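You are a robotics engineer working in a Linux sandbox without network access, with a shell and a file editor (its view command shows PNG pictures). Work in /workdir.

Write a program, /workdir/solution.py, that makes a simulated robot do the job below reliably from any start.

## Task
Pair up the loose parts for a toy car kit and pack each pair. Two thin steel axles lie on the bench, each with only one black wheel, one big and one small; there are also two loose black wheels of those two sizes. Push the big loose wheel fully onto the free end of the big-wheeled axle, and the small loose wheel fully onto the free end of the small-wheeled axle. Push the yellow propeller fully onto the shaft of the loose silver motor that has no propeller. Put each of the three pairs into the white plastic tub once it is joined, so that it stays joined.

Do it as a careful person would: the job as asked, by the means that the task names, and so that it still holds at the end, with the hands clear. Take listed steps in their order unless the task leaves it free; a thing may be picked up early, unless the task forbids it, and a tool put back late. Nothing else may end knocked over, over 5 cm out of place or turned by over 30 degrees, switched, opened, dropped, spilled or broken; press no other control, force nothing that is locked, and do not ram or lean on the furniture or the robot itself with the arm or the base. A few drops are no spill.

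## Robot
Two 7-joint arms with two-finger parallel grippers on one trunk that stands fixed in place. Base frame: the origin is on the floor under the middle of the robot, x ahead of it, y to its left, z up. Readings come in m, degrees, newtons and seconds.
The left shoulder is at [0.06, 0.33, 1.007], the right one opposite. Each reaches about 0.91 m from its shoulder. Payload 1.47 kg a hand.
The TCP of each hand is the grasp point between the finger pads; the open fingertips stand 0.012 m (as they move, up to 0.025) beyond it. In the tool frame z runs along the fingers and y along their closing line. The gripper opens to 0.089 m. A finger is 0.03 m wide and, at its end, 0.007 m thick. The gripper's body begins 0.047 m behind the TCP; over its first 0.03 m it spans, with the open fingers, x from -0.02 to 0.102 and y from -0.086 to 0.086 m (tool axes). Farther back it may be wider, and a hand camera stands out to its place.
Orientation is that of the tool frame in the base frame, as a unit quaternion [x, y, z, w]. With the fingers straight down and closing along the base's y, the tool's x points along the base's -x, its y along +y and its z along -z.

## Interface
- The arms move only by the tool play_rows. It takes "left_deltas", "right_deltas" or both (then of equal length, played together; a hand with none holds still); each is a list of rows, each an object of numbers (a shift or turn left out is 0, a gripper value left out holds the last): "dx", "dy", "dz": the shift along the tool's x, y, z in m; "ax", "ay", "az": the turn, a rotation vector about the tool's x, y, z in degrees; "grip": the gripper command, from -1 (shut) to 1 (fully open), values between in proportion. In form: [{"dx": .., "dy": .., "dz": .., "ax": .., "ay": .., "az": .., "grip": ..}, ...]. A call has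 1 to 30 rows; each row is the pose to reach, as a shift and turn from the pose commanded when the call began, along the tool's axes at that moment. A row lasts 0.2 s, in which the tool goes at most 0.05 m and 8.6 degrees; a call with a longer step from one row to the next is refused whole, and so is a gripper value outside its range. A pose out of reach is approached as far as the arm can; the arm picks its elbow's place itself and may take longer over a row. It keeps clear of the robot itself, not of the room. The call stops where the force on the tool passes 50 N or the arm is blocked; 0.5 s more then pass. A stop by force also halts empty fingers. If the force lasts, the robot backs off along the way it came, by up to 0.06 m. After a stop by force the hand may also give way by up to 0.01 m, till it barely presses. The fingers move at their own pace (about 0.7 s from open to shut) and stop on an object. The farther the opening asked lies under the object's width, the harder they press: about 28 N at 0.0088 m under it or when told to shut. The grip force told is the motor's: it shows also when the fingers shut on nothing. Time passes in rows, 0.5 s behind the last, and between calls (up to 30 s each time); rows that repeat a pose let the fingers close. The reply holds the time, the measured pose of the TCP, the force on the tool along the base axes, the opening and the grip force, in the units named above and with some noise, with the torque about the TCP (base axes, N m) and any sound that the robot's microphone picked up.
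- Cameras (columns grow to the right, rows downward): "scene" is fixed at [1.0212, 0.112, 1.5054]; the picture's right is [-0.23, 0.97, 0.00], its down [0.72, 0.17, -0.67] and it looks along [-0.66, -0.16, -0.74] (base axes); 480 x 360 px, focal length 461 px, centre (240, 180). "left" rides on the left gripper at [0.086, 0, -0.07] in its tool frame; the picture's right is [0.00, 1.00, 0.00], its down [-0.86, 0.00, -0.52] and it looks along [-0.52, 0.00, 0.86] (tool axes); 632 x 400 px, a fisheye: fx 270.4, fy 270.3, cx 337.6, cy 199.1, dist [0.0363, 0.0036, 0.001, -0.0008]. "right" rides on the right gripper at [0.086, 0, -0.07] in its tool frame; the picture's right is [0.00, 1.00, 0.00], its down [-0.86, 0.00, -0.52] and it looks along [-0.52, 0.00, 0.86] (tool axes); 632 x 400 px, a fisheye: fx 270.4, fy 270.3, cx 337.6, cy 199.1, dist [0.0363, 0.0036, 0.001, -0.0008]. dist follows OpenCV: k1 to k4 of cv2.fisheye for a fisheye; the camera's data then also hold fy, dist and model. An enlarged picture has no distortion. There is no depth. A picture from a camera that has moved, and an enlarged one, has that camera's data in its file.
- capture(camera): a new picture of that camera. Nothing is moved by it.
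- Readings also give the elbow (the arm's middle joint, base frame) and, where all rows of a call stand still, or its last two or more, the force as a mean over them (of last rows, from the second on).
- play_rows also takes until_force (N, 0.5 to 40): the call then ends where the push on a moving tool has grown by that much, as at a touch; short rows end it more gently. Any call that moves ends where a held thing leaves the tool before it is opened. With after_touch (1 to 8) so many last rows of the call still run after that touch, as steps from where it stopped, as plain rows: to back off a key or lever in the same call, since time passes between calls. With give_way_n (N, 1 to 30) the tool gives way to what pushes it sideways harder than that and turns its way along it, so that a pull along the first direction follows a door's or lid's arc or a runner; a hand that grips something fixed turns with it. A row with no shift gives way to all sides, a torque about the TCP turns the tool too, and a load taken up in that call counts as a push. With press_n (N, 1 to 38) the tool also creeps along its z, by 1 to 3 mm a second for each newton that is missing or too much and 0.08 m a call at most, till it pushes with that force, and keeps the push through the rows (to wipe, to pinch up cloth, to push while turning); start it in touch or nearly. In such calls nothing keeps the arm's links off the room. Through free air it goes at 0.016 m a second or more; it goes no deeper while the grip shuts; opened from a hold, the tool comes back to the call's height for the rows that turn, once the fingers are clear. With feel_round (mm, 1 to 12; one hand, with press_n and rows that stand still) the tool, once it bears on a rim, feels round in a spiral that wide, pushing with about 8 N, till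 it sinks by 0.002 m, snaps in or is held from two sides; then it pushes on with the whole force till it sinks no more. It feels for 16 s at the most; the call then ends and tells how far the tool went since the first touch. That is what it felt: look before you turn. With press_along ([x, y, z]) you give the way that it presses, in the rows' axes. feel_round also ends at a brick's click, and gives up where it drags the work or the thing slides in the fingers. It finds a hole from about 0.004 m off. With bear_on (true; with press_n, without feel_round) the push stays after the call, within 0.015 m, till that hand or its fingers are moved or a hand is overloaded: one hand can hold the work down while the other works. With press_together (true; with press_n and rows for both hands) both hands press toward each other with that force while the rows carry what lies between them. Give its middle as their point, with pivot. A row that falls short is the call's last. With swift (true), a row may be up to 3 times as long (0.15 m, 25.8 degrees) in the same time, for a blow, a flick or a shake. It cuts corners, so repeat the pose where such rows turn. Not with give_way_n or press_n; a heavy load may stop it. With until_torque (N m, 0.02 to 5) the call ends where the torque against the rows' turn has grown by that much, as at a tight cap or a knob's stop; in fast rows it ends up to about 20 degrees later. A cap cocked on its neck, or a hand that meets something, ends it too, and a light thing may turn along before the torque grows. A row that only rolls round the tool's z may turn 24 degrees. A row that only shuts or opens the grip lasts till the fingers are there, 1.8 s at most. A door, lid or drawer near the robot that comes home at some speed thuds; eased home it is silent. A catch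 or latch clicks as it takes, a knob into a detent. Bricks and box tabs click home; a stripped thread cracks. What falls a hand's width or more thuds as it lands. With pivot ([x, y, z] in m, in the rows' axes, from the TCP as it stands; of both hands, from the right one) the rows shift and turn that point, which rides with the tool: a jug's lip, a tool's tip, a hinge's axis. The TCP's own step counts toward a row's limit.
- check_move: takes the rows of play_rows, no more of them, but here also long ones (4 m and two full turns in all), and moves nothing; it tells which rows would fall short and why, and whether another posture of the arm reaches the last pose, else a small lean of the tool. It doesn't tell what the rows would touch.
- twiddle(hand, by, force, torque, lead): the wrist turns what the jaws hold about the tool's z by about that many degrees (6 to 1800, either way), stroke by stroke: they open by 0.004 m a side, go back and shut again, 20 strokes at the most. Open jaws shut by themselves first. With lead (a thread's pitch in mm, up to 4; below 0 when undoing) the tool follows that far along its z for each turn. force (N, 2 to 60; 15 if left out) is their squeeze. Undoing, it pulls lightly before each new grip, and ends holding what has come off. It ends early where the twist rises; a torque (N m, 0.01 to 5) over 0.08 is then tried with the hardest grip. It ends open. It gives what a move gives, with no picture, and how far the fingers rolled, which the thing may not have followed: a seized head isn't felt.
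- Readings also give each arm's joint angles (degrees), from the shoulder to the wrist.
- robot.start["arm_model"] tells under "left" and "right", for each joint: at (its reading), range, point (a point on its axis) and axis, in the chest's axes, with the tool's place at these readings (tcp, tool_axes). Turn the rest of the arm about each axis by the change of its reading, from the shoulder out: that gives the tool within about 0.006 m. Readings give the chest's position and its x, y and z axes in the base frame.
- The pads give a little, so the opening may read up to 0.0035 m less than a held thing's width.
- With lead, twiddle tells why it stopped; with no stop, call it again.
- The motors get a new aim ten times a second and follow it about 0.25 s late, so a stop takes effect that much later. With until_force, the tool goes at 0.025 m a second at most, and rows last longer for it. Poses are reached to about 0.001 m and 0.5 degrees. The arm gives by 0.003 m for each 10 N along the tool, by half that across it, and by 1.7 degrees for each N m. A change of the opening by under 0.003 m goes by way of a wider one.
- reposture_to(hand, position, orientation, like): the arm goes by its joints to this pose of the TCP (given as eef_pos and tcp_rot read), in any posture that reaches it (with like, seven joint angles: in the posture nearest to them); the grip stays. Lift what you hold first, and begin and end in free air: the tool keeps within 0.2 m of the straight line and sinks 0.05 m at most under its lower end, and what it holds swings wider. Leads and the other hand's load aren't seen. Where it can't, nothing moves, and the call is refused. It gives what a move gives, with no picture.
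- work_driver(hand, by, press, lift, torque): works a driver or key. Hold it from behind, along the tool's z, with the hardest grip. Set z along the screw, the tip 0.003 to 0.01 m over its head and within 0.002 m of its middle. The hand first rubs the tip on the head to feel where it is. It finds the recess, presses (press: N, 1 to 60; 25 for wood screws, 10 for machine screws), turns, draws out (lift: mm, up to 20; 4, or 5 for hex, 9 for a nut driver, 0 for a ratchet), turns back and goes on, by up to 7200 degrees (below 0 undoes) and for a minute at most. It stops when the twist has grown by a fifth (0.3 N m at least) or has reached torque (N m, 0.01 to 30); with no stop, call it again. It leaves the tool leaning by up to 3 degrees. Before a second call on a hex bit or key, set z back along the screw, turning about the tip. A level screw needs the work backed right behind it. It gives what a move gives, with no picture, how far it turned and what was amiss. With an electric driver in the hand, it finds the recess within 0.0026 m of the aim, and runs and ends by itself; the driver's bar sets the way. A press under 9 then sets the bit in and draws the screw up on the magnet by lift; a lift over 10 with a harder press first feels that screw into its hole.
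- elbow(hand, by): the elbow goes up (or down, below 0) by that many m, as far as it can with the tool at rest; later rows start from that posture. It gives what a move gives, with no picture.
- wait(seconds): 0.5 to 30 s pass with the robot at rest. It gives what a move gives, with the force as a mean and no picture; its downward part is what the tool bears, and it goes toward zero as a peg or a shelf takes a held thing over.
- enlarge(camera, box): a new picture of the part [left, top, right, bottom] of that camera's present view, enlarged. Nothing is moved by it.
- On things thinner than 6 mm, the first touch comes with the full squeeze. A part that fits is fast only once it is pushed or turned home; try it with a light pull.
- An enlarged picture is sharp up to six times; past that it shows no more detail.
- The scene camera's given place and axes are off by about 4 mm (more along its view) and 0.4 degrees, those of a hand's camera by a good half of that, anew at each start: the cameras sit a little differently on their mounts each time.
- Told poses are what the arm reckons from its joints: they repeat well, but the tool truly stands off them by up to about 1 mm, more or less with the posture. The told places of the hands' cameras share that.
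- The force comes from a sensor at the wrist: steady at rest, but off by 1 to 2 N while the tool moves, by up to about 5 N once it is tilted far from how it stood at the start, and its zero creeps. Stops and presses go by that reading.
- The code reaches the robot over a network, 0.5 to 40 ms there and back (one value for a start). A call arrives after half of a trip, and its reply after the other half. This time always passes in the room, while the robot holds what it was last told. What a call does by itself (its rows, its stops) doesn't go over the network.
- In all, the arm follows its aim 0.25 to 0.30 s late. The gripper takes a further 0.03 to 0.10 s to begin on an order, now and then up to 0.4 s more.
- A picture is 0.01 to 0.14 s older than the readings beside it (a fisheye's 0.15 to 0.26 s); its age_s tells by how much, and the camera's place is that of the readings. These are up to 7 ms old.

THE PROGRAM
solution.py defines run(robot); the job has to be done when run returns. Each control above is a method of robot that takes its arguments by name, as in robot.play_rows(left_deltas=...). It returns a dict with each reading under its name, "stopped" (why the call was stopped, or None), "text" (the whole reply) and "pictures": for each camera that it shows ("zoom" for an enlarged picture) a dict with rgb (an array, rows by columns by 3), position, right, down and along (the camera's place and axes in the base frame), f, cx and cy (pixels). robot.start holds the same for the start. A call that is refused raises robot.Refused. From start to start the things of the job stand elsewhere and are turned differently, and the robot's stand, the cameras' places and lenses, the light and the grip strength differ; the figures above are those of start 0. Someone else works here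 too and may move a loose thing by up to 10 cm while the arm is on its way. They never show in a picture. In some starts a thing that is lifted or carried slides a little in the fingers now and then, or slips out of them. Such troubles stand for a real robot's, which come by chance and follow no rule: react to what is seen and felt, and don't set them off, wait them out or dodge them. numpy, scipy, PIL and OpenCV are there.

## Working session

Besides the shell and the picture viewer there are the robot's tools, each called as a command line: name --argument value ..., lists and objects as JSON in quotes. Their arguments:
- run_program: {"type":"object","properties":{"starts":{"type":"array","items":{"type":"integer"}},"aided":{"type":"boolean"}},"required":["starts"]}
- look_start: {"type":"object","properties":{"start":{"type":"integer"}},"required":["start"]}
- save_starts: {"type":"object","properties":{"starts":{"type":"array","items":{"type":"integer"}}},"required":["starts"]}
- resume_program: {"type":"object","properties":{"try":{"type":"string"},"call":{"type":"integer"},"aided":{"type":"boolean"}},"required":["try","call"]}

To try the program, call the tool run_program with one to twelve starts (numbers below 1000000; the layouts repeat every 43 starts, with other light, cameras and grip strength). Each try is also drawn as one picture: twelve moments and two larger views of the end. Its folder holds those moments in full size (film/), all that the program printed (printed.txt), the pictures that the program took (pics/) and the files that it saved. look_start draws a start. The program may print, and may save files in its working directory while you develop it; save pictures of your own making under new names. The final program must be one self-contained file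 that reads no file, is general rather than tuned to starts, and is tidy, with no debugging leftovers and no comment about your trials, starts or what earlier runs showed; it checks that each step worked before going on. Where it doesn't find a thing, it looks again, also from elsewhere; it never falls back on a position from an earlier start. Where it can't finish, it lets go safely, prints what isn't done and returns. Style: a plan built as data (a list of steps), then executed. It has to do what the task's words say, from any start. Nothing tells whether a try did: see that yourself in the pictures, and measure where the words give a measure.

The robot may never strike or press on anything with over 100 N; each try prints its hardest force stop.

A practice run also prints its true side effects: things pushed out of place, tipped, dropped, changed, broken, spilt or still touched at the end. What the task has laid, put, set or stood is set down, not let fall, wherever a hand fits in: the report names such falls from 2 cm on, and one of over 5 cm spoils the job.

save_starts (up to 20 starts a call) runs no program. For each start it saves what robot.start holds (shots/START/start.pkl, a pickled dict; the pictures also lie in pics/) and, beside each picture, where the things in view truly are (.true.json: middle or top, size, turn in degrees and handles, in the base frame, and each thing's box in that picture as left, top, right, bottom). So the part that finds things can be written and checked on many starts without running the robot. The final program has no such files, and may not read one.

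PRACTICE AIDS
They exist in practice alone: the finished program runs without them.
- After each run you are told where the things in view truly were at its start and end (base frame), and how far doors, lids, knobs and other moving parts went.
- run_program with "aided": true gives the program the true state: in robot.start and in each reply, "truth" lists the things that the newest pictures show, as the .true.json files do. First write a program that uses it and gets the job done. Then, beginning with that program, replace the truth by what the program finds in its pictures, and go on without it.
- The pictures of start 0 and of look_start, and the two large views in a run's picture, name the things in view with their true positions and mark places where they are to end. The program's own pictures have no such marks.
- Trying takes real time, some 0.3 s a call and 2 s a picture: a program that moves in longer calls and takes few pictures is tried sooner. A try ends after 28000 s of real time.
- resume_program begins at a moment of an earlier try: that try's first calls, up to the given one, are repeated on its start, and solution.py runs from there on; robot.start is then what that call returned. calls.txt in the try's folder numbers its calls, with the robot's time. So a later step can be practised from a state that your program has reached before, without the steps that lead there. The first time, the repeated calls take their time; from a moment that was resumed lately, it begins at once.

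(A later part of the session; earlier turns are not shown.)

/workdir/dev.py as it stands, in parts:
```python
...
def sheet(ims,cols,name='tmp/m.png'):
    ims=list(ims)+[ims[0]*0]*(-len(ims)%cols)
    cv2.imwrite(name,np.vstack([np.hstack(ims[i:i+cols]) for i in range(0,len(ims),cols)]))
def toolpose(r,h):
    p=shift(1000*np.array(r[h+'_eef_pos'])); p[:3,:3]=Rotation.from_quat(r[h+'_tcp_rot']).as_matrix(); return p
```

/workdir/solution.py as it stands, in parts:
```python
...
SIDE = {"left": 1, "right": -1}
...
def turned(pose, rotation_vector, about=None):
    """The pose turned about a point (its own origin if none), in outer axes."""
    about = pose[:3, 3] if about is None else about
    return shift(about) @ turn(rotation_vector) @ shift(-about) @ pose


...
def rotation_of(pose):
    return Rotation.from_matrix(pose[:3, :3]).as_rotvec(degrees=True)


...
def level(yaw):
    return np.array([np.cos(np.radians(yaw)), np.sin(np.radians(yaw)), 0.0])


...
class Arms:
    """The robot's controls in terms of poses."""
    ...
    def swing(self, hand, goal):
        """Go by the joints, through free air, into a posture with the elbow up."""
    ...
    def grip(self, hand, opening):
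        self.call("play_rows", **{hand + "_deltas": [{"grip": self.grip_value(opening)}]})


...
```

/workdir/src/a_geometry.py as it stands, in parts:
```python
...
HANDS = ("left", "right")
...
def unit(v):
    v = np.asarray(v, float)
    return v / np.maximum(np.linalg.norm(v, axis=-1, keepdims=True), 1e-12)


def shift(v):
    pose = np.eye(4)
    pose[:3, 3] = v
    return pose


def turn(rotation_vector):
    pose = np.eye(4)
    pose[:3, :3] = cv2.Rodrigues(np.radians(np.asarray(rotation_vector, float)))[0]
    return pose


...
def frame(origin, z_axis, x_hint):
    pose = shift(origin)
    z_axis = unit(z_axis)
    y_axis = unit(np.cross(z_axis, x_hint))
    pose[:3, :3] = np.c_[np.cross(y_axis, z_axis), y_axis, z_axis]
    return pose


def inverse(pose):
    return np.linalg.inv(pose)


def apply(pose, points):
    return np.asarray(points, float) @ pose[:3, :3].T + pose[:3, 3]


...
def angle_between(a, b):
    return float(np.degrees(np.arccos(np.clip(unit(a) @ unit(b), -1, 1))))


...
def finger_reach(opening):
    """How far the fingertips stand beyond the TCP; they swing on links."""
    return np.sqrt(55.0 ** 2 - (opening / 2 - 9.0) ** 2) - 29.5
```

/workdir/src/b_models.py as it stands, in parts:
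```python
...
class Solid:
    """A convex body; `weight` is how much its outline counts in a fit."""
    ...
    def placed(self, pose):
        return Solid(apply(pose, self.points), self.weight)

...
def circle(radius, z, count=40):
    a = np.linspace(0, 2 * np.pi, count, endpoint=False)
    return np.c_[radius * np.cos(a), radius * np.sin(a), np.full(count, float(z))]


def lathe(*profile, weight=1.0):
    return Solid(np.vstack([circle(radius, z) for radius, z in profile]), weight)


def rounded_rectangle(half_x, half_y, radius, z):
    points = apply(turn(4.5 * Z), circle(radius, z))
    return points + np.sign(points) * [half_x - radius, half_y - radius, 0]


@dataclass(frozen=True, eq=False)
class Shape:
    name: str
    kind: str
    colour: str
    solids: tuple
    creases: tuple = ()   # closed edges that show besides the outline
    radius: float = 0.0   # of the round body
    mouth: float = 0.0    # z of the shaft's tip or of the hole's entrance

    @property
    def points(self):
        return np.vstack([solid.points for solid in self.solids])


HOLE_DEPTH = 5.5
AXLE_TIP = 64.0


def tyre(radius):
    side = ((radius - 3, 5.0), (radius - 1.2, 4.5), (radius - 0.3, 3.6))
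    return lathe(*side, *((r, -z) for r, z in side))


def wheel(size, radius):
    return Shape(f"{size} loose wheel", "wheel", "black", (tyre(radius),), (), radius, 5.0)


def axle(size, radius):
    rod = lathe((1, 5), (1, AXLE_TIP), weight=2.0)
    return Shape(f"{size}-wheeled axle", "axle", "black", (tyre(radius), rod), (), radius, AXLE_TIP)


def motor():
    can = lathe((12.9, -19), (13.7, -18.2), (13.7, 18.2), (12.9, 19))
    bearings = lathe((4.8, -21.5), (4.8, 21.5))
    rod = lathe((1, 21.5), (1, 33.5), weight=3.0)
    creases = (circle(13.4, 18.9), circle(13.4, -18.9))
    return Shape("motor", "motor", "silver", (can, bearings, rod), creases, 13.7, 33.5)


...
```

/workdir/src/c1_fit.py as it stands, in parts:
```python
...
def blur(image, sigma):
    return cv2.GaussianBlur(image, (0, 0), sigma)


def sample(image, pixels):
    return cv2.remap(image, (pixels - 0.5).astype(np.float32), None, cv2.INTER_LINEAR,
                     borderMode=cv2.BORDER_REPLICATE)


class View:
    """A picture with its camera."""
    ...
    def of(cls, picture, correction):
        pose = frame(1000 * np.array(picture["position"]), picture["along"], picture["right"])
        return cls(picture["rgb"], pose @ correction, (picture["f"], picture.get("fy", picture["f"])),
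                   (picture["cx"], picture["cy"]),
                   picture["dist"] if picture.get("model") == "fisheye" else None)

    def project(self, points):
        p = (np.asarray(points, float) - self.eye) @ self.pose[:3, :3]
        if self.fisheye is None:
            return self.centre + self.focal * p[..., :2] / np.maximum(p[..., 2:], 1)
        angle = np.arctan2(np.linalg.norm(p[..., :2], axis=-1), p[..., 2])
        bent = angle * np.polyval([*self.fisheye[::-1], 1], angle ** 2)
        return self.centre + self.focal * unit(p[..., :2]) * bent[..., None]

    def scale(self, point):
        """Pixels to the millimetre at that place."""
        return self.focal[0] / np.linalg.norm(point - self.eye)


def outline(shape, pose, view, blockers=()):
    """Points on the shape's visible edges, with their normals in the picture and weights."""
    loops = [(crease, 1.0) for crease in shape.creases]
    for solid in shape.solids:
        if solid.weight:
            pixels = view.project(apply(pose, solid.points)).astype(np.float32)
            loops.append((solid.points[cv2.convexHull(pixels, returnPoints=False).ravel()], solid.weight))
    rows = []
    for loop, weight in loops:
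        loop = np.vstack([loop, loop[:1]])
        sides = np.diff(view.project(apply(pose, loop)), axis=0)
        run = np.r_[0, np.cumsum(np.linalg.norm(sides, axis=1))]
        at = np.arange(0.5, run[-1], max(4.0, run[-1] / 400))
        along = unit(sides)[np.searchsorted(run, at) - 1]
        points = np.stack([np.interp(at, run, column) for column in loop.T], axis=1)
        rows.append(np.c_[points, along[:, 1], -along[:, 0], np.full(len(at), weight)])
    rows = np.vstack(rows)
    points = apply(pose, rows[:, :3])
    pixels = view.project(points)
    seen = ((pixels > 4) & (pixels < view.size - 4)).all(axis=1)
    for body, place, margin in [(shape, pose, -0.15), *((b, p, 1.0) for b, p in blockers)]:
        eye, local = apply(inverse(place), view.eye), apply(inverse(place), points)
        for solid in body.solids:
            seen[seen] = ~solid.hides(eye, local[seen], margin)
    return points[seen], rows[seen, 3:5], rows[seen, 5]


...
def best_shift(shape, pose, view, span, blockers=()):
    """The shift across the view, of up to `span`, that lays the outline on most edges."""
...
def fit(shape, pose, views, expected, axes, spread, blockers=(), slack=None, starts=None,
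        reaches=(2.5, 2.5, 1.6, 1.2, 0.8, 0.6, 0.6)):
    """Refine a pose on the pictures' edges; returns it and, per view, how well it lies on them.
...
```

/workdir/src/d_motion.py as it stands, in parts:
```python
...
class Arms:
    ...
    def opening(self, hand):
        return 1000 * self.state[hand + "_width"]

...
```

View /workdir/tmp/m.png

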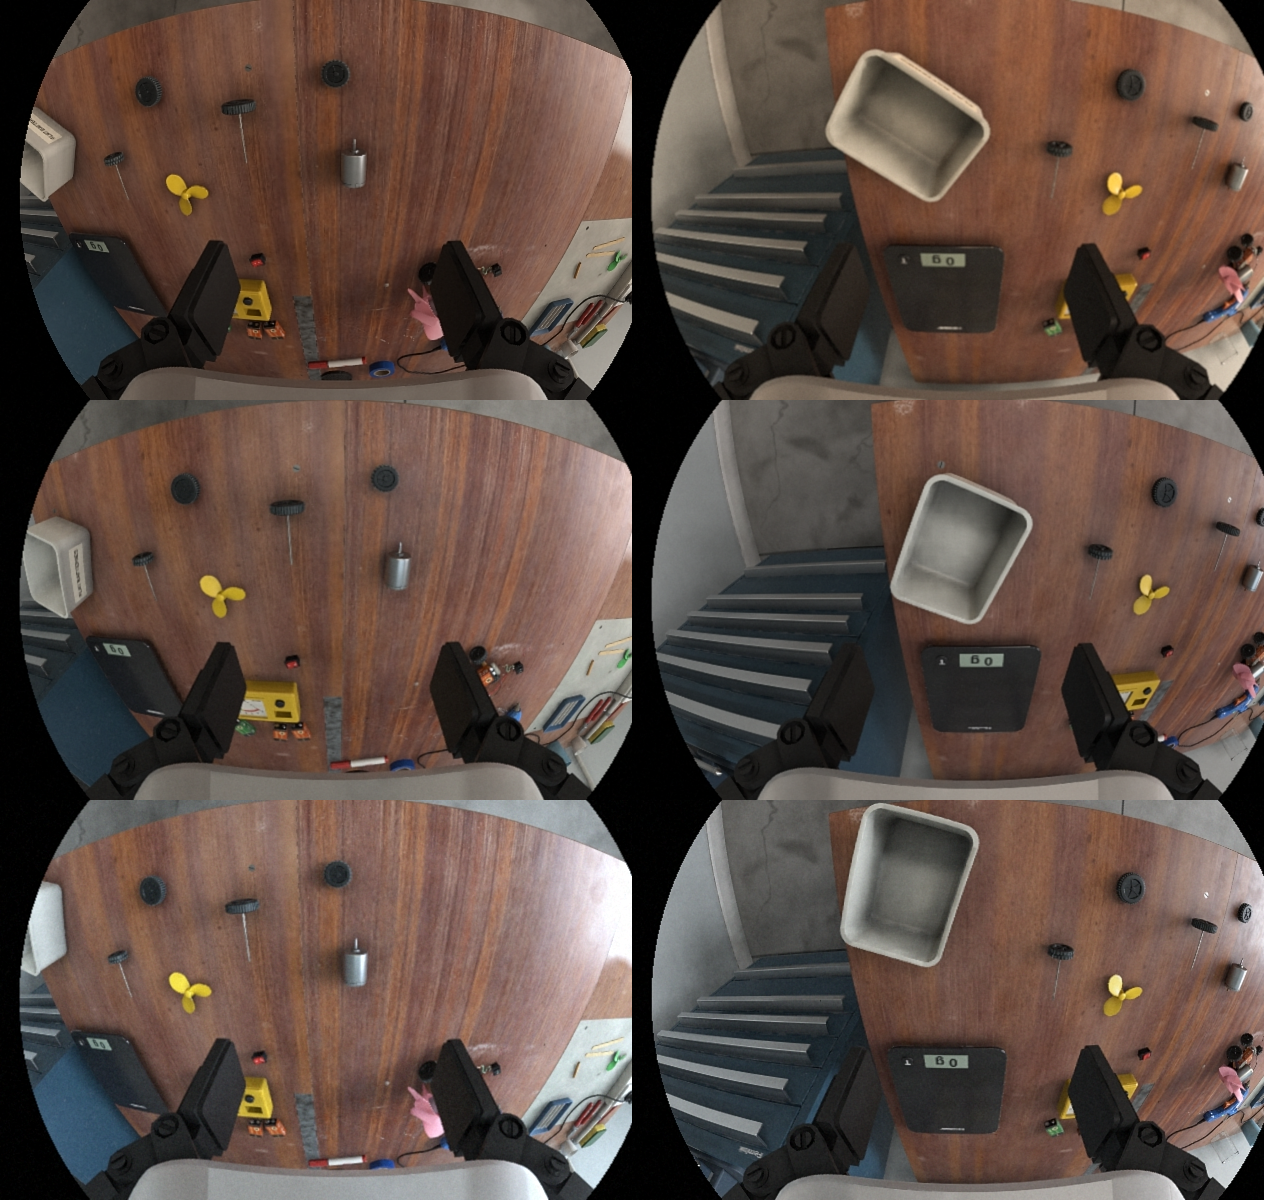

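```bash
cd /workdir && cat > t3.py <<'E'
from dev import *
ims=[]
def plan(view,z,x0=380,x1=900,y0=-450,y1=450,st=2.):
    g=np.stack(np.meshgrid(np.arange(x0,x1,st),np.arange(y0,y1,st),[z],indexing='ij'),-1)[:,:,0]
    return sample(view.tones,view.project(g)),g
for s in (1,2,4,6,7,8,9,10):
    D=pickle.load(open(f'runs/010_start{s}/data.pkl','rb'))
    for d in D:
        if d['tag']!='survey': continue
        v=View.of(d['wide'],np.eye(4)); t=v.tones
        f=np.dstack([t[...,1],t[...,0]-t[...,1],t[...,1]-t[...,2]])
        T=d['truth']; c=np.array(T['big wheel set']['centre'])*1000
        g=np.stack(np.meshgrid(np.arange(-80,120,4),np.arange(-230,150,4),[-18],indexing='ij'),-1)[:,:,0]+c
        w=sample(f,v.project(g)).reshape(-1,3); m=np.median(w,0)
        o=f'{s} {d["hand"][0]} wood {m} a10/90 {np.percentile(w[:,1],[10,90])}'
        for n in ('big pull-off wheel','can motor','yellow propeller','tub for flat batteries'):
            o+=f' {sample(f,v.project(np.array(T[n]["centre"])*1000+[[[-3,-4,0]]]))[0,0]-m}'
        print(o)
        if s in (4,9):
            ims+=[np.clip(x*255,0,255).astype('u1')[:300,60:600] for x in ((f[...,0]-m[0])/2+.5,(f[...,1]-m[1])/.8+.6)]
sheet(ims,2)
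E
python t3.py
```

```text
1 l wood [4.41 0.34 0.19] a10/90 [0.26 0.39] [-0.52 -0.34 -0.15] [ 0.28 -0.33 -0.14] [ 0.72 -0.14  0.86] [ 0.65 -0.28 -0.09]
1 r wood [4.65 0.34 0.21] a10/90 [0.22 0.39] [-0.44 -0.29 -0.12] [-0.06 -0.21 -0.09] [ 0.4  -0.09  0.72] [ 0.31 -0.25 -0.05]
2 l wood [4.58 0.27 0.14] a10/90 [0.19 0.32] [-0.63 -0.32 -0.14] [ 0.23 -0.31 -0.13] [ 0.35 -0.09  1.03] [ 0.42 -0.27 -0.08]
2 r wood [4.63 0.24 0.1 ] a10/90 [0.14 0.29] [-0.36 -0.27 -0.12] [-0.22 -0.12 -0.02] [ 0.33 -0.07  0.73] [ 0.53 -0.24 -0.05]
4 l wood [4.72 0.25 0.11] a10/90 [0.17 0.3 ] [-0.64 -0.34 -0.13] [ 0.13 -0.32 -0.14] [ 0.73 -0.16  0.77] [ 0.55 -0.29 -0.11]
4 r wood [4.72 0.24 0.1 ] a10/90 [0.08 0.3 ] [-0.33 -0.3  -0.11] [-0.05 -0.21 -0.08] [ 0.29 -0.07  0.67] [ 0.18 -0.24 -0.05]
6 l wood [4.56 0.25 0.13] a10/90 [0.18 0.31] [-0.68 -0.33 -0.14] [ 0.15 -0.32 -0.15] [ 0.69 -0.15  0.79] [ 0.69 -0.28 -0.11]
6 r wood [4.74 0.17 0.08] a10/90 [-0.02  0.22] [-0.21 -0.25 -0.13] [-0.23 -0.14 -0.02] [ 0.32 -0.06  0.75] [ 0.22 -0.22 -0.02]
7 l wood [4.81 0.31 0.12] a10/90 [0.21 0.36] [-0.56 -0.34 -0.15] [ 0.51 -0.35 -0.17] [ 0.55 -0.14  0.88] [ 0.61 -0.27 -0.1 ]
7 r wood [4.7  0.25 0.1 ] a10/90 [0.14 0.29] [-0.44 -0.3  -0.13] [ 0.05 -0.25 -0.09] [ 0.56 -0.12  0.67] [ 0.35 -0.25 -0.07]
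8 l wood [4.71 0.32 0.18] a10/90 [0.21 0.37] [-0.6  -0.36 -0.15] [ 0.19 -0.33 -0.15] [ 0.75 -0.2   0.77] [-0.66 -0.28 -0.1 ]
8 r wood [4.78 0.35 0.16] a10/90 [0.19 0.4 ] [-0.35 -0.29 -0.11] [-0.04 -0.24 -0.09] [ 0.38 -0.1   0.78] [ 0.17 -0.26 -0.06]
9 l wood [4.65 0.36 0.25] a10/90 [0.28 0.41] [-0.63 -0.34 -0.17] [ 0.26 -0.3  -0.14] [ 0.49 -0.13  1.08] [ 0.57 -0.27 -0.1 ]
9 r wood [4.79 0.32 0.21] a10/90 [0.2  0.37] [-0.49 -0.31 -0.14] [-0.09 -0.22 -0.08] [ 0.62 -0.15  0.66] [ 0.47 -0.26 -0.07]
10 l wood [4.63 0.36 0.2 ] a10/90 [0.26 0.41] [-0.61 -0.35 -0.15] [ 0.27 -0.33 -0.14] [ 0.63 -0.17  0.84] [ 0.78 -0.3  -0.11]
10 r wood [4.87 0.29 0.14] a10/90 [0.13 0.37] [-0.46 -0.25 -0.11] [ 0.06 -0.23 -0.08] [ 0.32 -0.07  0.86] [-0.04 -0.22 -0.05]
```

View /workdir/tmp/m.png

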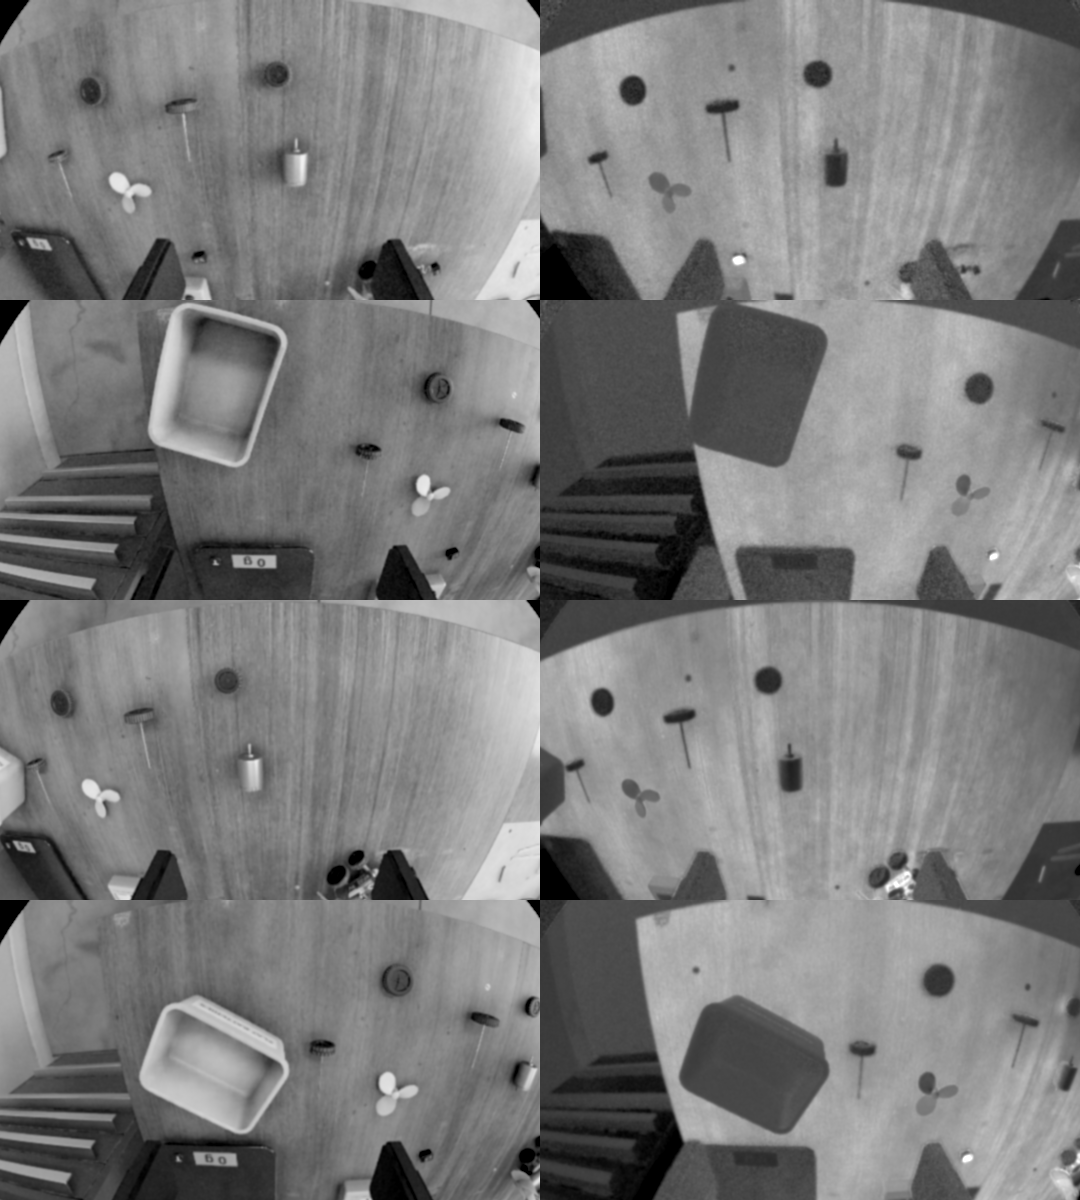

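```bash
cd /workdir && python - <<'E'
s=open('src/b_models.py').read()
a=s.index('@dataclass(frozen=True, eq=False)')
s=s[:a]+'''@dataclass(frozen=True, eq=False)
class Shape:
    name: str
    kind: str
    colour: str
    solids: tuple
    creases: tuple = ()   # closed edges that show besides the outline
    rests: tuple = ()     # ways to lie: z's angle from up, roll about z, yaw after which it repeats
    radius: float = 0.0   # of the round body
    mouth: float = 0.0    # z of the shaft's tip or of the hole's entrance

    @property
    def points(self):
        return np.vstack([solid.points for solid in self.solids])

    def set_on(self, pose, height):
        """The pose raised or lowered till the shape rests at that height."""
        return shift((height - apply(pose, self.points)[:, 2].min()) * Z) @ pose


HOLE_DEPTH = 5.5
AXLE_TIP = 64.0


def tyre(radius):
    side = ((radius - 2.8, 5.0), (radius - 0.9, 4.5), (radius, 3.4))
    return lathe(*side, *((r, -z) for r, z in side))


def wheel(size, radius):
    rests = ((180, 0, 1), (90, 0, 180))
    return Shape(f"{size} loose wheel", "wheel", "black", (tyre(radius),), (), rests, radius, 5.0)


def axle(size, radius):
    rod = lathe((1, 5), (1, AXLE_TIP), weight=2.0)
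    tip_down = 90 + np.degrees(np.arctan2(radius - 1, AXLE_TIP - 4))
    rests = ((90, 0, 360), (tip_down, 0, 360))
    return Shape(f"{size}-wheeled axle", "axle", "black", (tyre(radius), rod), (), rests, radius, AXLE_TIP)


def motor():
    can = lathe((12.9, -19), (13.7, -18.2), (13.7, 18.2), (12.9, 19))
    bearings = lathe((4.8, -21.2), (4.8, 21.2))
    rod = lathe((1, 21.2), (1, 33.2), weight=3.0)
    creases = (circle(13.4, 18.9), circle(13.4, -18.9))
    return Shape("motor", "motor", "silver", (can, bearings, rod), creases, ((90, 0, 360),), 13.7, 33.2)


def propeller():
    radius, half_width, rise = np.array([
        (4.5, 5.2, 3.7), (7, 7.1, 3.7), (10, 8.9, 3.7), (13, 10.3, 3.8), (16, 11.2, 3.8),
        (19, 11.7, 3.7), (22, 11.6, 3.6), (25, 11.0, 3.3), (28, 9.7, 2.8), (30, 8.4, 2.4),
        (32, 6.6, 1.8), (33.8, 4.2, 1.1), (34.2, 0, 0)]).T
    blade = Solid(np.vstack([np.c_[radius, side * half_width, side * rise + face]
                             for side in (1, -1) for face in (-0.4, 0.2)]))
    hub = lathe((5.3, 5), (5.0, -1.5), (4.5, -3.6), (2.5, -4.8), weight=0.5)
    blades = [blade.placed(turn(120 * k * Z)) for k in range(3)]
    return Shape("propeller", "propeller", "yellow", (*blades, hub), (), ((180, 0, 120),), 34.2, 5.0)


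@dataclass(frozen=True, eq=False)
class Pair:
    shaft: Shape
    hub: Shape            # the part with the hole
    seat: np.ndarray      # its pose in the shaft part's frame when it is home
    whole: Shape


def pair(name, shaft, hub, kind, rests):
    seat = shift((shaft.mouth + hub.mouth - HOLE_DEPTH) * Z) @ turn(180 * X)
    solids = shaft.solids + tuple(solid.placed(seat) for solid in hub.solids)
    return Pair(shaft, hub, seat, Shape(name, kind, shaft.colour, solids, shaft.creases, rests, shaft.radius))


def fingers(opening):
    """The two fingers and, without an outline, their links, in the tool's frame."""
    tip = finger_reach(opening)
    solids = []
    for side in (1, -1):
        for inner, outer, half_width, start, end, weight in (
                (0, 2.5, 14.5, 2, 42, 1), (2.5, 7.4, 14.7, -0.4, 42, 1),
                (7, 11.5, 7.6, 10.5, 42, 1), (0, 25, 15, 37, 60, 0)):
            face = rounded_rectangle(half_width, (end - start) / 2, 4, 0)
            z = face[:, 1] + tip - (start + end) / 2
            solids.append(Solid(np.vstack([np.c_[face[:, 0], np.full(len(z), side * (opening / 2 + y)), z]
                                           for y in (inner, outer)]), weight))
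    return Shape("fingers", "fingers", "black", tuple(solids))


TUB_HEIGHT = 70.0
TUB_RIM = (rounded_rectangle(63, 48, 16, TUB_HEIGHT), rounded_rectangle(58, 43, 11, TUB_HEIGHT))
TUB = Shape("tub", "tub", "white",
            (Solid(np.vstack([TUB_RIM[0], rounded_rectangle(57, 42, 12, 0)]), 0.0),), TUB_RIM)
PAIRS = (
    pair("big wheel pair", axle("big", 18.0), wheel("big", 18.0), "wheels", ((90, 0, 180),)),
    pair("small wheel pair", axle("small", 14.1), wheel("small", 14.1), "wheels", ((90, 0, 180),)),
    pair("motor with propeller", motor(), propeller(), "motor", ((79, 180, 360),)),
)


'''
open('src/b_models.py','w').write(s)
E
cat > src/c2_find.py <<'E'
# ------------------------------------------------ finding things on the bench

CELL = 1.5
GRID = np.stack(np.meshgrid(np.arange(250, 1000, CELL), np.arange(-650, 650, CELL), 0.0, indexing="ij"), -1)[:, :, 0]


def bench_height(first, second):
    """The height at which two views of the bench's grain agree best."""
    ground = GRID[::3, ::3]

    def agreement(height):
        seen = first.shows(ground + height * Z) & second.shows(ground + height * Z)
        a, b = (sample(view.tones[..., 1], view.project(ground + height * Z)) for view in (first, second))
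        a, b = (np.tanh(20 * (tone - blur(tone, 3)))[seen] for tone in (a, b))
        return a @ b / np.sqrt((a @ a) * (b @ b) + 1e4)

    coarse = max(np.arange(600, first.eye[2] - 200, 5), key=agreement)
    return float(max(coarse + np.arange(-4, 5), key=agreement))


def paint(outlines, corner, size):
    """A map of `size` cells from `corner` on, with the convex outlines filled in."""
    fine = np.zeros(3 * np.array(size), np.uint8)
    for points in outlines:
        corners = 16 * (3 * (points - corner)[:, 1::-1] / CELL + 1)
        cv2.fillConvexPoly(fine, cv2.convexHull(corners.astype(np.int32)), 255, shift=4)
    return cv2.resize(fine, (size[1], size[0]), interpolation=cv2.INTER_AREA).astype(np.float32) / 255


def disc(diameter):
    cells = int(diameter / CELL) | 1
    return cv2.getStructuringElement(cv2.MORPH_ELLIPSE, (cells, cells))


class TopView:
    """A picture laid flat on the bench, where things stand out by their hue from the wood."""

    def __init__(self, view, height, blockers):
        self.view, self.height, self.blockers = view, height, blockers
        self.tones, self.seen = self.layer(height)
        hue = -np.diff(self.tones, axis=2)
        shown = hue[self.seen]
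        wood = np.median(shown[shown[:, 0] >= np.percentile(shown[:, 0], 65)], axis=0)
        bare = (self.seen & (np.linalg.norm(hue - wood, axis=2) < 0.18)).astype(np.float32)
        nearby = blur(self.tones * bare[..., None], 12) / np.maximum(blur(bare, 12), 1e-3)[..., None]
        self.tones -= nearby
        self.unlike = np.linalg.norm(np.diff(self.tones, axis=2), axis=2)
        self.unlike[blur(bare, 12) < 0.05] = 0.3
        self.unlike[~self.seen] = 0
        self.covered = cv2.morphologyEx((self.unlike > 0.13).astype(np.uint8), cv2.MORPH_OPEN, disc(8))

    def layer(self, height):
        """The tones on a level plane, and where it is seen well."""
        points = GRID + height * Z
        seen = self.view.shows(points) & (unit(self.view.eye - points)[..., 2] > 0.65)
        for body, pose in self.blockers:
            seen &= ~self.hidden_by(body, pose, height)
        return sample(self.view.tones, self.view.project(points)), seen

    def shadows(self, shape, pose, height):
        rays = [apply(pose, solid.points) - self.view.eye for solid in shape.solids]
        return [self.view.eye + ray * (height - self.view.eye[2]) / np.minimum(ray[:, 2:], -1) for ray in rays]

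    def hidden_by(self, shape, pose, height):
        shadow = paint(self.shadows(shape, pose, height), GRID[0, 0], GRID.shape[:2])
        return cv2.dilate(shadow, disc(14)) > 0

    def tub(self):
        """The tub's pose by its bright rim, or None."""
        tones, seen = self.layer(self.height + TUB_HEIGHT)
        ridges = np.clip(tones[..., 2] - blur(tones[..., 2], 4), -0.1, 0.15) * seen
        matches = []
        for yaw in range(0, 180, 6):
            outer, inner = (paint([apply(turn(yaw * Z), rim)], -55 * CELL * (X + Y), (111, 111)) for rim in TUB_RIM)
            _, score, _, (column, row) = cv2.minMaxLoc(cv2.filter2D(ridges, -1, blur(outer - inner, 1)))
            matches.append((score, shift(GRID[row, column] + self.height * Z) @ turn(yaw * Z)))
        guess = max(matches, key=lambda match: match[0])[1]
        pose, support = fit(TUB, guess, [self.view], guess, np.eye(4), (5, 5, 1, 0.1, 0.1, 5), self.blockers,
                            reaches=(3, 3, 2, 2))
        return pose if support[0] > 0.45 else None

    def match(self, shape, spot, cover):
        """The shape's best way to lie near the spot: the area it explains, how cleanly, and its pose."""
        best = (0, 0, None)
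        for tilt, roll, period in shape.rests:
            for yaw in np.arange(0, period, 4):
                pose = shape.set_on(turn(yaw * Z) @ turn(tilt * Y) @ turn(roll * Z), self.height)
                ray = spot - self.view.eye
                pose[:3, 3] = self.view.eye + ray * (pose[2, 3] - self.view.eye[2]) / ray[2]
                outlines = self.shadows(shape, pose, self.height)
                cells = (np.vstack(outlines) - GRID[0, 0])[:, :2] / CELL
                low, high = cells.min(axis=0).astype(int) - 5, cells.max(axis=0).astype(int) + 7
                if (low < 12).any() or (high + 12 > cover.shape).any():
                    continue
                model = blur(paint(outlines, GRID[tuple(low)], high - low), 0.7)
                window = cover[low[0] - 12:high[0] + 12, low[1] - 12:high[1] + 12]
                _, overlap, _, (column, row) = cv2.minMaxLoc(cv2.matchTemplate(window, model, cv2.TM_CCORR))
                area = (model ** 2).sum()
                if 2 * overlap - area > best[0]:
                    misfit = window[row:row + model.shape[0], column:column + model.shape[1]] - model
                    misfit = (misfit[cv2.dilate(model, disc(14)) > 0.2] ** 2).sum()
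                    best = (2 * overlap - area, 1 - misfit / area, shift(CELL * np.array([row - 12, column - 12, 0])) @ pose)
        return best

    def parts(self, shapes):
        """The poses of those of the shapes that lie in view."""
        count, labels, stats, centres = cv2.connectedComponentsWithStats(self.covered)
        sightings = []
        for k in range(1, count):
            if not 150 < stats[k, cv2.CC_STAT_AREA] * CELL ** 2 < 6000:
                continue
            blob = labels == k
            _, green, blue = self.tones[blob].T
            share = {"yellow": np.mean(green - blue > 0.35), "black": np.mean(green < -0.1),
                     "silver": np.mean((green - blue < 0.1) & (blue > 0))}
            cover = np.minimum(self.unlike / np.percentile(self.unlike[blob], 40), 1)
            cover = np.maximum(1.15 * cover - 0.15, 0).astype(np.float32)
            spot = GRID[0, 0] + [*CELL * centres[k, ::-1], self.height]
            matches = [(*self.match(shape, spot, cover), shape) for shape in shapes if share[shape.colour] > 0.15]
            sightings += sorted(matches, key=lambda match: match[0])[-1:]
        self.sightings = sightings
        return {shape: pose for _, clean, pose, shape in sorted(sightings, key=lambda s: s[1]) if clean > 0.8}


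E
python - <<'E'
s=open('/workdir/src/c1_fit.py').read()
s=s.replace('''    def scale(self, point):''','''    def shows(self, points):
        pixels = self.project(points)
        ahead = unit(points - self.eye) @ self.pose[:3, 2] > 0.5
        return ahead & ((pixels > 4) & (pixels < self.size - 4)).all(axis=-1)

    def scale(self, point):''')
s=s.replace('''    pixels = view.project(points)
    seen = ((pixels > 4) & (pixels < view.size - 4)).all(axis=1)
''','''    seen = view.shows(points)
''')
open('/workdir/src/c1_fit.py','w').write(s)
E
cat > t3.py <<'E'
from dev import *
NAMES={'big loose wheel':'big pull-off wheel','small loose wheel':'small pull-off wheel','big-wheeled axle':'big wheel set','small-wheeled axle':'small wheel set','motor':'can motor','propeller':'yellow propeller','tub':'tub for flat batteries'}
shapes=[s for p in PAIRS for s in (p.shaft,p.hub)]
ims=[]
for s in (1,2,4,6,7,8,9,10):
    D=[d for d in pickle.load(open(f'runs/010_start{s}/data.pkl','rb')) if d['tag']=='survey']
    vs=[View.of(d['wide'],np.eye(4)) for d in D]
    t=time.time(); print(s,'bench',bench_height(*vs),round(time.time()-t,1))
    for d,v in zip(D,vs):
        t=time.time()
        tv=TopView(v,780,[(fingers(88.7),toolpose(d['read'],d['hand']))]); t1=time.time(); tub=tv.tub(); t2=time.time(); P=tv.parts(shapes); T=d['truth']
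        print(' ',d['hand'],np.diff([t,t1,t2,time.time()]),'tub',None if tub is None else (tub[:2,3]-1000*np.array(T[NAMES['tub']]['centre'][:2])).round(),
          '; '.join(f"{sh.name[:7]} {c:.2f} {np.linalg.norm(apply(p,(sh.points.min(0)+sh.points.max(0))/2)[:2]-1000*np.array(T[NAMES[sh.name]]['centre'][:2])):.0f} t{angle_between(p[:3,2],Z):.0f}" for g,c,p,sh in tv.sightings if p is not None))
        if s in (6,8): ims.append(np.dstack([np.clip(tv.unlike*600,0,255),np.clip(tv.unlike*600,0,255),tv.covered*155+tv.seen*60]).astype('u1')[100:420,100:760])
sheet(ims,2)
E
python t3.py
```

```text
1 bench 783.0 1.6
  left [0.36 0.72 1.98] tub None motor 0.73 317 t90; big loo 0.99 4 t180; small l 0.99 2 t180; big-whe 0.95 3 t90; small l 0.57 299 t90; motor 0.95 2 t90; propell 0.94 14 t180; small l 0.82 269 t90
  right [0.26 0.9  0.99] tub [-3. -1.] motor 0.76 272 t90; big loo 0.98 3 t180; small l 0.85 107 t90; small-w 0.96 0 t90; propell 0.91 12 t180
2 bench 783.0 1.7
  left [0.23 0.6  1.78] tub None motor 0.60 356 t90; big loo 0.98 4 t180; small l 0.98 4 t180; big-whe 0.94 5 t90; small-w 0.92 7 t90; motor 0.88 4 t90; propell 0.96 10 t180; small l 0.72 275 t90
  right [0.2  0.6  0.63] tub [-1.  0.] motor 0.75 309 t90; big loo 0.97 10 t90; small-w 0.93 2 t90; propell 0.91 10 t180
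4 bench 781.0 1.7
  left [0.22 0.6  2.14] tub None motor 0.71 316 t90; big loo 0.98 5 t180; small l 0.99 3 t180; big-whe 0.94 3 t90; small l 0.84 298 t90; motor 0.95 4 t90; propell 0.96 13 t180; small l 0.79 264 t90
  right [0.21 0.87 0.62] tub [1. 2.] big loo 0.98 3 t180; small-w 0.96 4 t90; propell 0.90 9 t180
6 bench 782.0 2.5
  left [0.32 0.77 2.5 ] tub None big loo 0.99 5 t180; small l 0.99 4 t180; big-whe 0.96 5 t90; small l 0.90 307 t90; motor 0.92 6 t90; propell 0.96 16 t180; big-whe 0.48 323 t106; small l 0.79 268 t90; small-w 0.04 482 t102; motor 0.53 221 t90; propell 0.56 183 t180
  right [0.22 0.59 0.85] tub [-4. -1.] motor 0.46 181 t90; big loo 0.98 5 t180; small-w 0.94 2 t90; propell 0.85 12 t180
7 bench 781.0 1.6
  left [0.23 0.58 1.99] tub None motor 0.72 281 t90; big loo 0.98 4 t180; small l 0.99 3 t180; big-whe 0.95 3 t90; motor 0.95 3 t90; propell 0.93 15 t180; motor 0.62 209 t90; motor 0.63 209 t90
  right [0.21 0.59 0.9 ] tub [ 1. -0.] motor 0.72 238 t90; big loo 0.97 1 t180; small-w 0.85 209 t90; small-w 0.96 2 t90; propell 0.94 13 t180
8 bench 780.0 1.7
  left [0.34 0.71 2.45] tub None motor 0.68 281 t90; big loo 0.99 2 t180; small l 0.99 1 t180; big-whe 0.95 1 t90; motor 0.96 1 t90; propell 0.91 11 t180; motor 0.59 210 t90; motor 0.62 209 t90
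  right [0.23 0.9  0.95] tub [0. 0.] motor 0.73 238 t90; big loo 0.98 1 t180; small-w 0.83 212 t90; small l 0.97 309 t90; propell 0.93 11 t180
9 bench 780.0 1.9
  left [0.23 0.6  2.02] tub None motor 0.52 276 t90; big loo 0.98 5 t180; small l 0.99 5 t180; big-whe 0.96 5 t90; motor 0.93 5 t90; propell 0.92 9 t180; small-w 0.40 483 t102; motor 0.64 213 t90
  right [0.21 0.69 1.06] tub [-3. -2.] motor 0.74 238 t90; big loo 0.98 2 t180; small-w 0.84 210 t90; small-w 0.93 2 t90; propell 0.93 13 t180
10 bench 781.0 1.8
  left [0.23 1.06 3.03] tub [114. 624.] big loo 0.99 4 t180; small l 0.99 4 t180; big-whe 0.95 4 t90; motor 0.97 3 t90; propell 0.93 11 t180; motor 0.51 214 t90; small l 0.60 275 t90; big-whe 0.81 354 t90; big-whe 0.14 334 t106; big-whe 0.04 331 t90; motor 0.46 239 t90
  right [0.23 0.84 1.07] tub [-5.  8.] big loo 0.98 1 t180; big-whe 0.82 1 t90; small-w 0.96 2 t90; propell 0.94 12 t180; propell 0.51 164 t180
```

View /workdir/tmp/m.png

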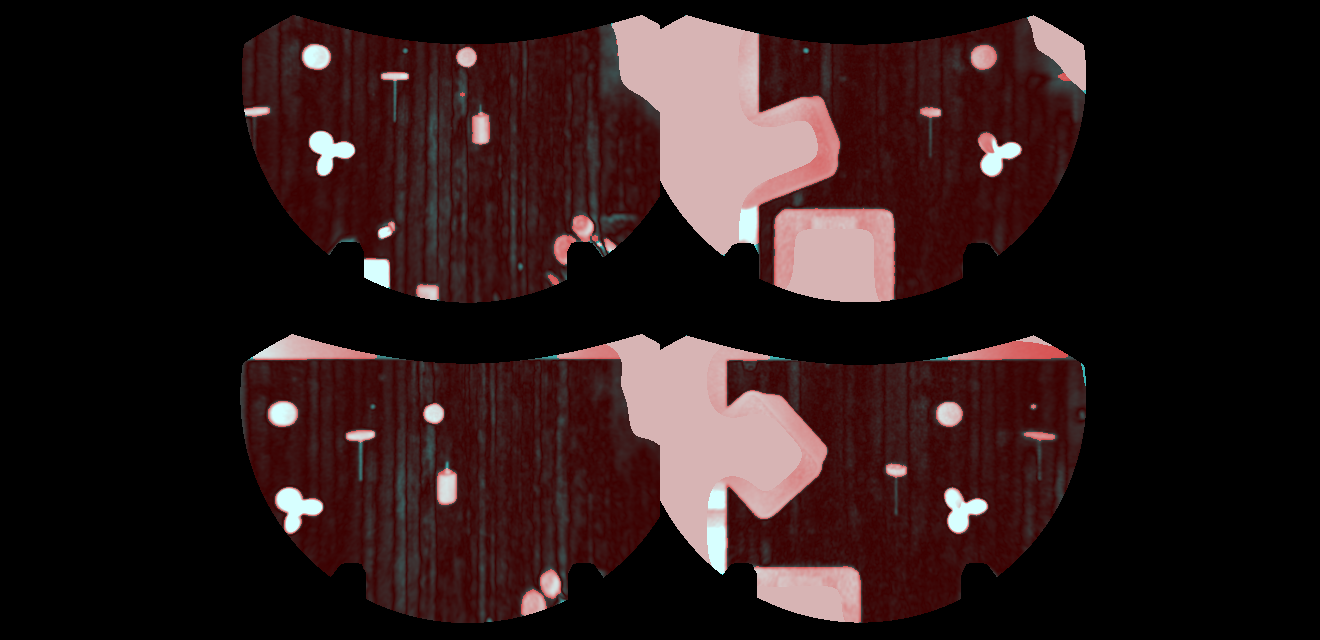

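```bash
cd /workdir && cat > src/e_eyes.py <<'E'
# ------------------------------------------------------------------- cameras


class Eyes:
    """The two hand cameras."""

    def __init__(self, arms):
        self.arms = arms
        self.correction = {hand: np.eye(4) for hand in HANDS}
        self.lens = {hand: self.wide(hand) for hand in HANDS}
        self.lens_tool = {hand: arms.pose(hand) for hand in HANDS}

    def wide(self, hand):
        return View.of(self.arms.robot.capture(camera=hand)["pictures"][hand], self.correction[hand])

    def close(self, hand, point, span):
        """An enlarged picture, `span` wide at the point."""
        lens = self.lens[hand]
        point = apply(self.lens_tool[hand] @ inverse(self.arms.pose(hand)), point)
        half = min(span / 2 * lens.scale(point), lens.size.min() / 2)
        middle = np.clip(lens.project(point), half, lens.size - half)
        reply = self.arms.robot.enlarge(camera=hand, box=np.r_[middle - half, middle + half].astype(int).tolist())
        return View.of(reply["pictures"]["zoom"], self.correction[hand])

    def blockers(self):
        return [(fingers(self.arms.opening(hand)), self.arms.pose(hand)) for hand in HANDS]

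    def calibrate(self, hand):
        """Find how the camera sits on its mount by where it sees the hand's own fingers."""
        shape, tool = fingers(self.arms.opening(hand)), self.arms.pose(hand)
        view = self.close(hand, apply(tool, 5 * Z), self.arms.opening(hand) + 50)
        fits = []
        for depth in (-5, 0, 5):
            guess = shift(depth * view.pose[:3, 2]) @ tool
            guess = shift(best_shift(shape, guess, view, 8)) @ guess
            fits.append(fit(shape, guess, [view], tool, tool, (4, 4, 4, 0.1, 0.1, 0.1), slack=[0.01 * np.eye(3)]))
        seen, support = max(fits, key=lambda result: result[1][0])
        self.debug = view, shape, seen, support
        if support[0] > 0.5:
            camera = tool @ inverse(self.lens_tool[hand]) @ self.lens[hand].pose
            self.correction[hand] = inverse(camera) @ tool @ inverse(seen) @ camera
        return support[0] > 0.5


E
grep -n "correction" ba.py | head -3; cat ba.py | head -40
```

```text
from base import *
import pickle
from scipy.optimize import least_squares
np.set_printoptions(precision=2,suppress=True,linewidth=150)
D=pickle.load(open('runs/011_start6/data.pkl','rb'))
for d in D[14:20]+D[-4:-3]: print(d['tag'],d['read']['right_eef_pos'],d['read']['right_joint angles'],d['read']['text'].split('chest axes')[1].split('\n')[1:])
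print([k for k in D[-4]['read']])
def rays(c,uv):
    K=np.array([[c['f'],0,c['cx']],[0,c['fy'],c['cy']],[0,0,1]])
    q=cv2.fisheye.undistortPoints(np.array(uv,float).reshape(-1,1,2),K,np.array(c['dist'])).reshape(-1,2)
    return np.c_[q,np.ones(len(q))]
def C(c): return np.c_[c['right'],c['down'],c['along']]
def ortho(c):
    x,y=np.mgrid[.4:.8:.001,-.4:.4:.001]; P=np.stack([x,y,x*0+.78],-1).reshape(-1,3)
    uv=proj(c,P).reshape(*x.shape,2).astype('f4'); d=P-c['position']; n=np.linalg.norm(d,axis=1)
    ok=((d@c['along']/n>.65)&(-d[:,2]/n>.45)).reshape(x.shape)&(uv[...,1]>5)&(uv[...,1]<240)
    return cv2.remap(cv2.cvtColor(c['rgb'],cv2.COLOR_RGB2GRAY),uv,None,cv2.INTER_LINEAR),ok
out={}
for h in('left','right'):
    V=[d for d in D if d['hand']==h and d['tag'] not in('fingers','tub')]
    O=[ortho(d['wide']) for d in V]
    hp=[(cv2.GaussianBlur(np.log(o+5.),(0,0),.8)-cv2.GaussianBlur(np.log(o+5.),(0,0),4)).astype('f4') for o,_ in O]
    M=[]
    for i in range(len(V)):
        for j in range(i):
            m=cv2.erode((O[i][1]&O[j][1]).astype('u1'),np.ones((51,51),'u1'),borderValue=0)
            if m.sum()<500: continue
            pts=cv2.goodFeaturesToTrack(np.clip(hp[i],-.08,.08),40,.01,15,mask=m,blockSize=15)
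            for u,v in ([] if pts is None else pts.reshape(-1,2).astype(int)):
                t=hp[i][v-14:v+15,u-14:u+15]
                if abs(t).max()>.22: continue
                r=cv2.matchTemplate(hp[j][v-25:v+26,u-25:u+26],t,cv2.TM_CCOEFF_NORMED)
                _,mx,_,(a,b)=cv2.minMaxLoc(r)
                if mx<.8 or min(a,b)==0 or max(a,b)==22: continue
                da=(r[b,a+1]-r[b,a-1])/2/(2*mx-r[b,a+1]-r[b,a-1]); db=(r[b+1,a]-r[b-1,a])/2/(2*mx-r[b+1,a]-r[b-1,a])
                P=lambda u,v:np.array([.4+v*.001,-.4+u*.001,.78])
                ci,cj=V[i]['wide'],V[j]['wide']
                M.append((ci['position'],C(ci),(P(u,v)-ci['position'])@C(ci),cj['position'],C(cj),(P(u+a-11+da,v+b-11+db)-cj['position'])@C(cj)))
    M=[np.array(x) for x in zip(*M)]
    def f(x):
```

```bash
cd /workdir && cat > src/e_eyes.py <<'E'
# ------------------------------------------------------------------- cameras


class Eyes:
    """The two hand cameras."""

    def __init__(self, arms):
        self.arms = arms
        self.mount_error = {}
        self.lens = {hand: View.of(arms.robot.capture(camera=hand)["pictures"][hand], inverse(arms.pose(hand)))
                     for hand in HANDS}

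    def view(self, hand, picture):
        tool = self.arms.pose(hand)
        return View.of(picture, tool @ self.mount_error.get(hand, np.eye(4)) @ inverse(tool))

    def wide(self, hand):
        return self.view(hand, self.arms.robot.capture(camera=hand)["pictures"][hand])

    def close(self, hand, point, span):
        """An enlarged picture, `span` wide at the point."""
        lens, point = self.lens[hand], apply(inverse(self.arms.pose(hand)), point)
        half = int(min(span * lens.scale(point), *lens.size) / 2)
        middle = np.clip(lens.project(point).astype(int), half, lens.size - half)
        reply = self.arms.robot.enlarge(camera=hand, box=np.r_[middle - half, middle + half].tolist())
        return self.view(hand, reply["pictures"]["zoom"])

    def blockers(self):
        return [(fingers(self.arms.opening(hand)), self.arms.pose(hand)) for hand in HANDS]

    def calibrate(self, hand):
        """Find how the camera sits on its mount, by where it sees the hand's own fingers."""
        shape, tool = fingers(self.arms.opening(hand)), self.arms.pose(hand)
        view = self.close(hand, apply(tool, 5 * Z), self.arms.opening(hand) + 50)
        fits = []
        for depth in (-5, 0, 5):
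            guess = shift(depth * unit(tool[:3, 3] - view.eye)) @ tool
            guess = shift(best_shift(shape, guess, view, 8)) @ guess
            fits.append(fit(shape, guess, [view], tool, tool, (4, 4, 4, 0.1, 0.1, 0.1), slack=[0.01 * np.eye(3)]))
        seen, support = max(fits, key=lambda result: result[1][0])
        self.debug = view, shape, seen, support
        if support[0] > 0.5:
            self.mount_error[hand] = inverse(seen) @ tool


E
sed -i 's/return cls(picture\["rgb"\], pose @ correction,/return cls(picture["rgb"], correction @ pose,/' src/c1_fit.py
cat > exp.py <<'E'
np.set_printoptions(precision=2,suppress=True)
import pickle
def run(robot):
    a=Arms(robot); e=Eyes(a); log=open('log.txt','w'); D={}
    def slim(v): return (v.rgb,v.pose,v.focal,v.centre,v.fisheye)
    print('h0',bench_height(e.wide('left'),e.wide('right')),file=log)
    for h in HANDS:
        a.swing(h,frame([540,SIDE[h]*170,1040],-Z,level(180+SIDE[h]*15)))
        a.grip(h,52); e.calibrate(h); v,sh,seen,sup=e.debug
        K=inverse(seen)@a.pose(h); print(h,K[:3,3],rotation_of(K),sup,a.state['time'],file=log); D['cal'+h]=(slim(v),a.opening(h),seen,a.pose(h))
        a.grip(h,89)
    W=[e.wide(h) for h in HANDS]; D['wide']=[slim(v) for v in W]; D['tools']=[a.pose(h) for h in HANDS]
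    print('h1',bench_height(*W),file=log)
    T={t['name']:t for t in robot.start['truth']}; D['truth']=T
    for n in('big pull-off wheel','small pull-off wheel','big wheel set','small wheel set','can motor','yellow propeller','tub for flat batteries','red rocker switch'):
        if n in T:
            c=np.array(T[n]['centre'])*1000; D[n]=slim(e.close('left' if c[1]>0 else 'right',c,200 if 'tub' in n else 170))
    if abs(T['big wheel set']['centre'][0]-.598)<.001 and abs(T['big wheel set']['centre'][1]-.1)<.001:
        R=frame([560,-100,1100],turn(59*X)[:3,:3]@-Z,-Z); 
        R=turned(frame([560,-100,1100],-Z,-Y),59*X)
        a.swing('right',R); eye=apply(R,[86,0,-70]); print(eye,file=log)
        a.swing('left',frame(eye+[0,330,-50],-Z,Y))
        for w in (0,28,70):
            a.grip('left',w); D[f'hand{w}']=(slim(e.close('right',apply(a.pose('left'),-60*Z),240)),a.pose('left'),a.opening('left'))
        a.swing('left',frame(eye+[-40,330,-50],-Z,X)); a.grip('left',0)
        D['side']=(slim(e.close('right',apply(a.pose('left'),[40,0,-60]),240)),a.pose('left'),a.opening('left'))
        a.swing('left',frame(eye+[0,400,-50],-Z,-Y)); a.grip('left',0)
        D['front']=(slim(e.close('right',apply(a.pose('left'),[40,0,-60]),240)),a.pose('left'),a.opening('left'))
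    pickle.dump(D,open('data.pkl','wb'))
E
cat src/[a-y]*.py exp.py > solution.py
```

```text
(no output)
```

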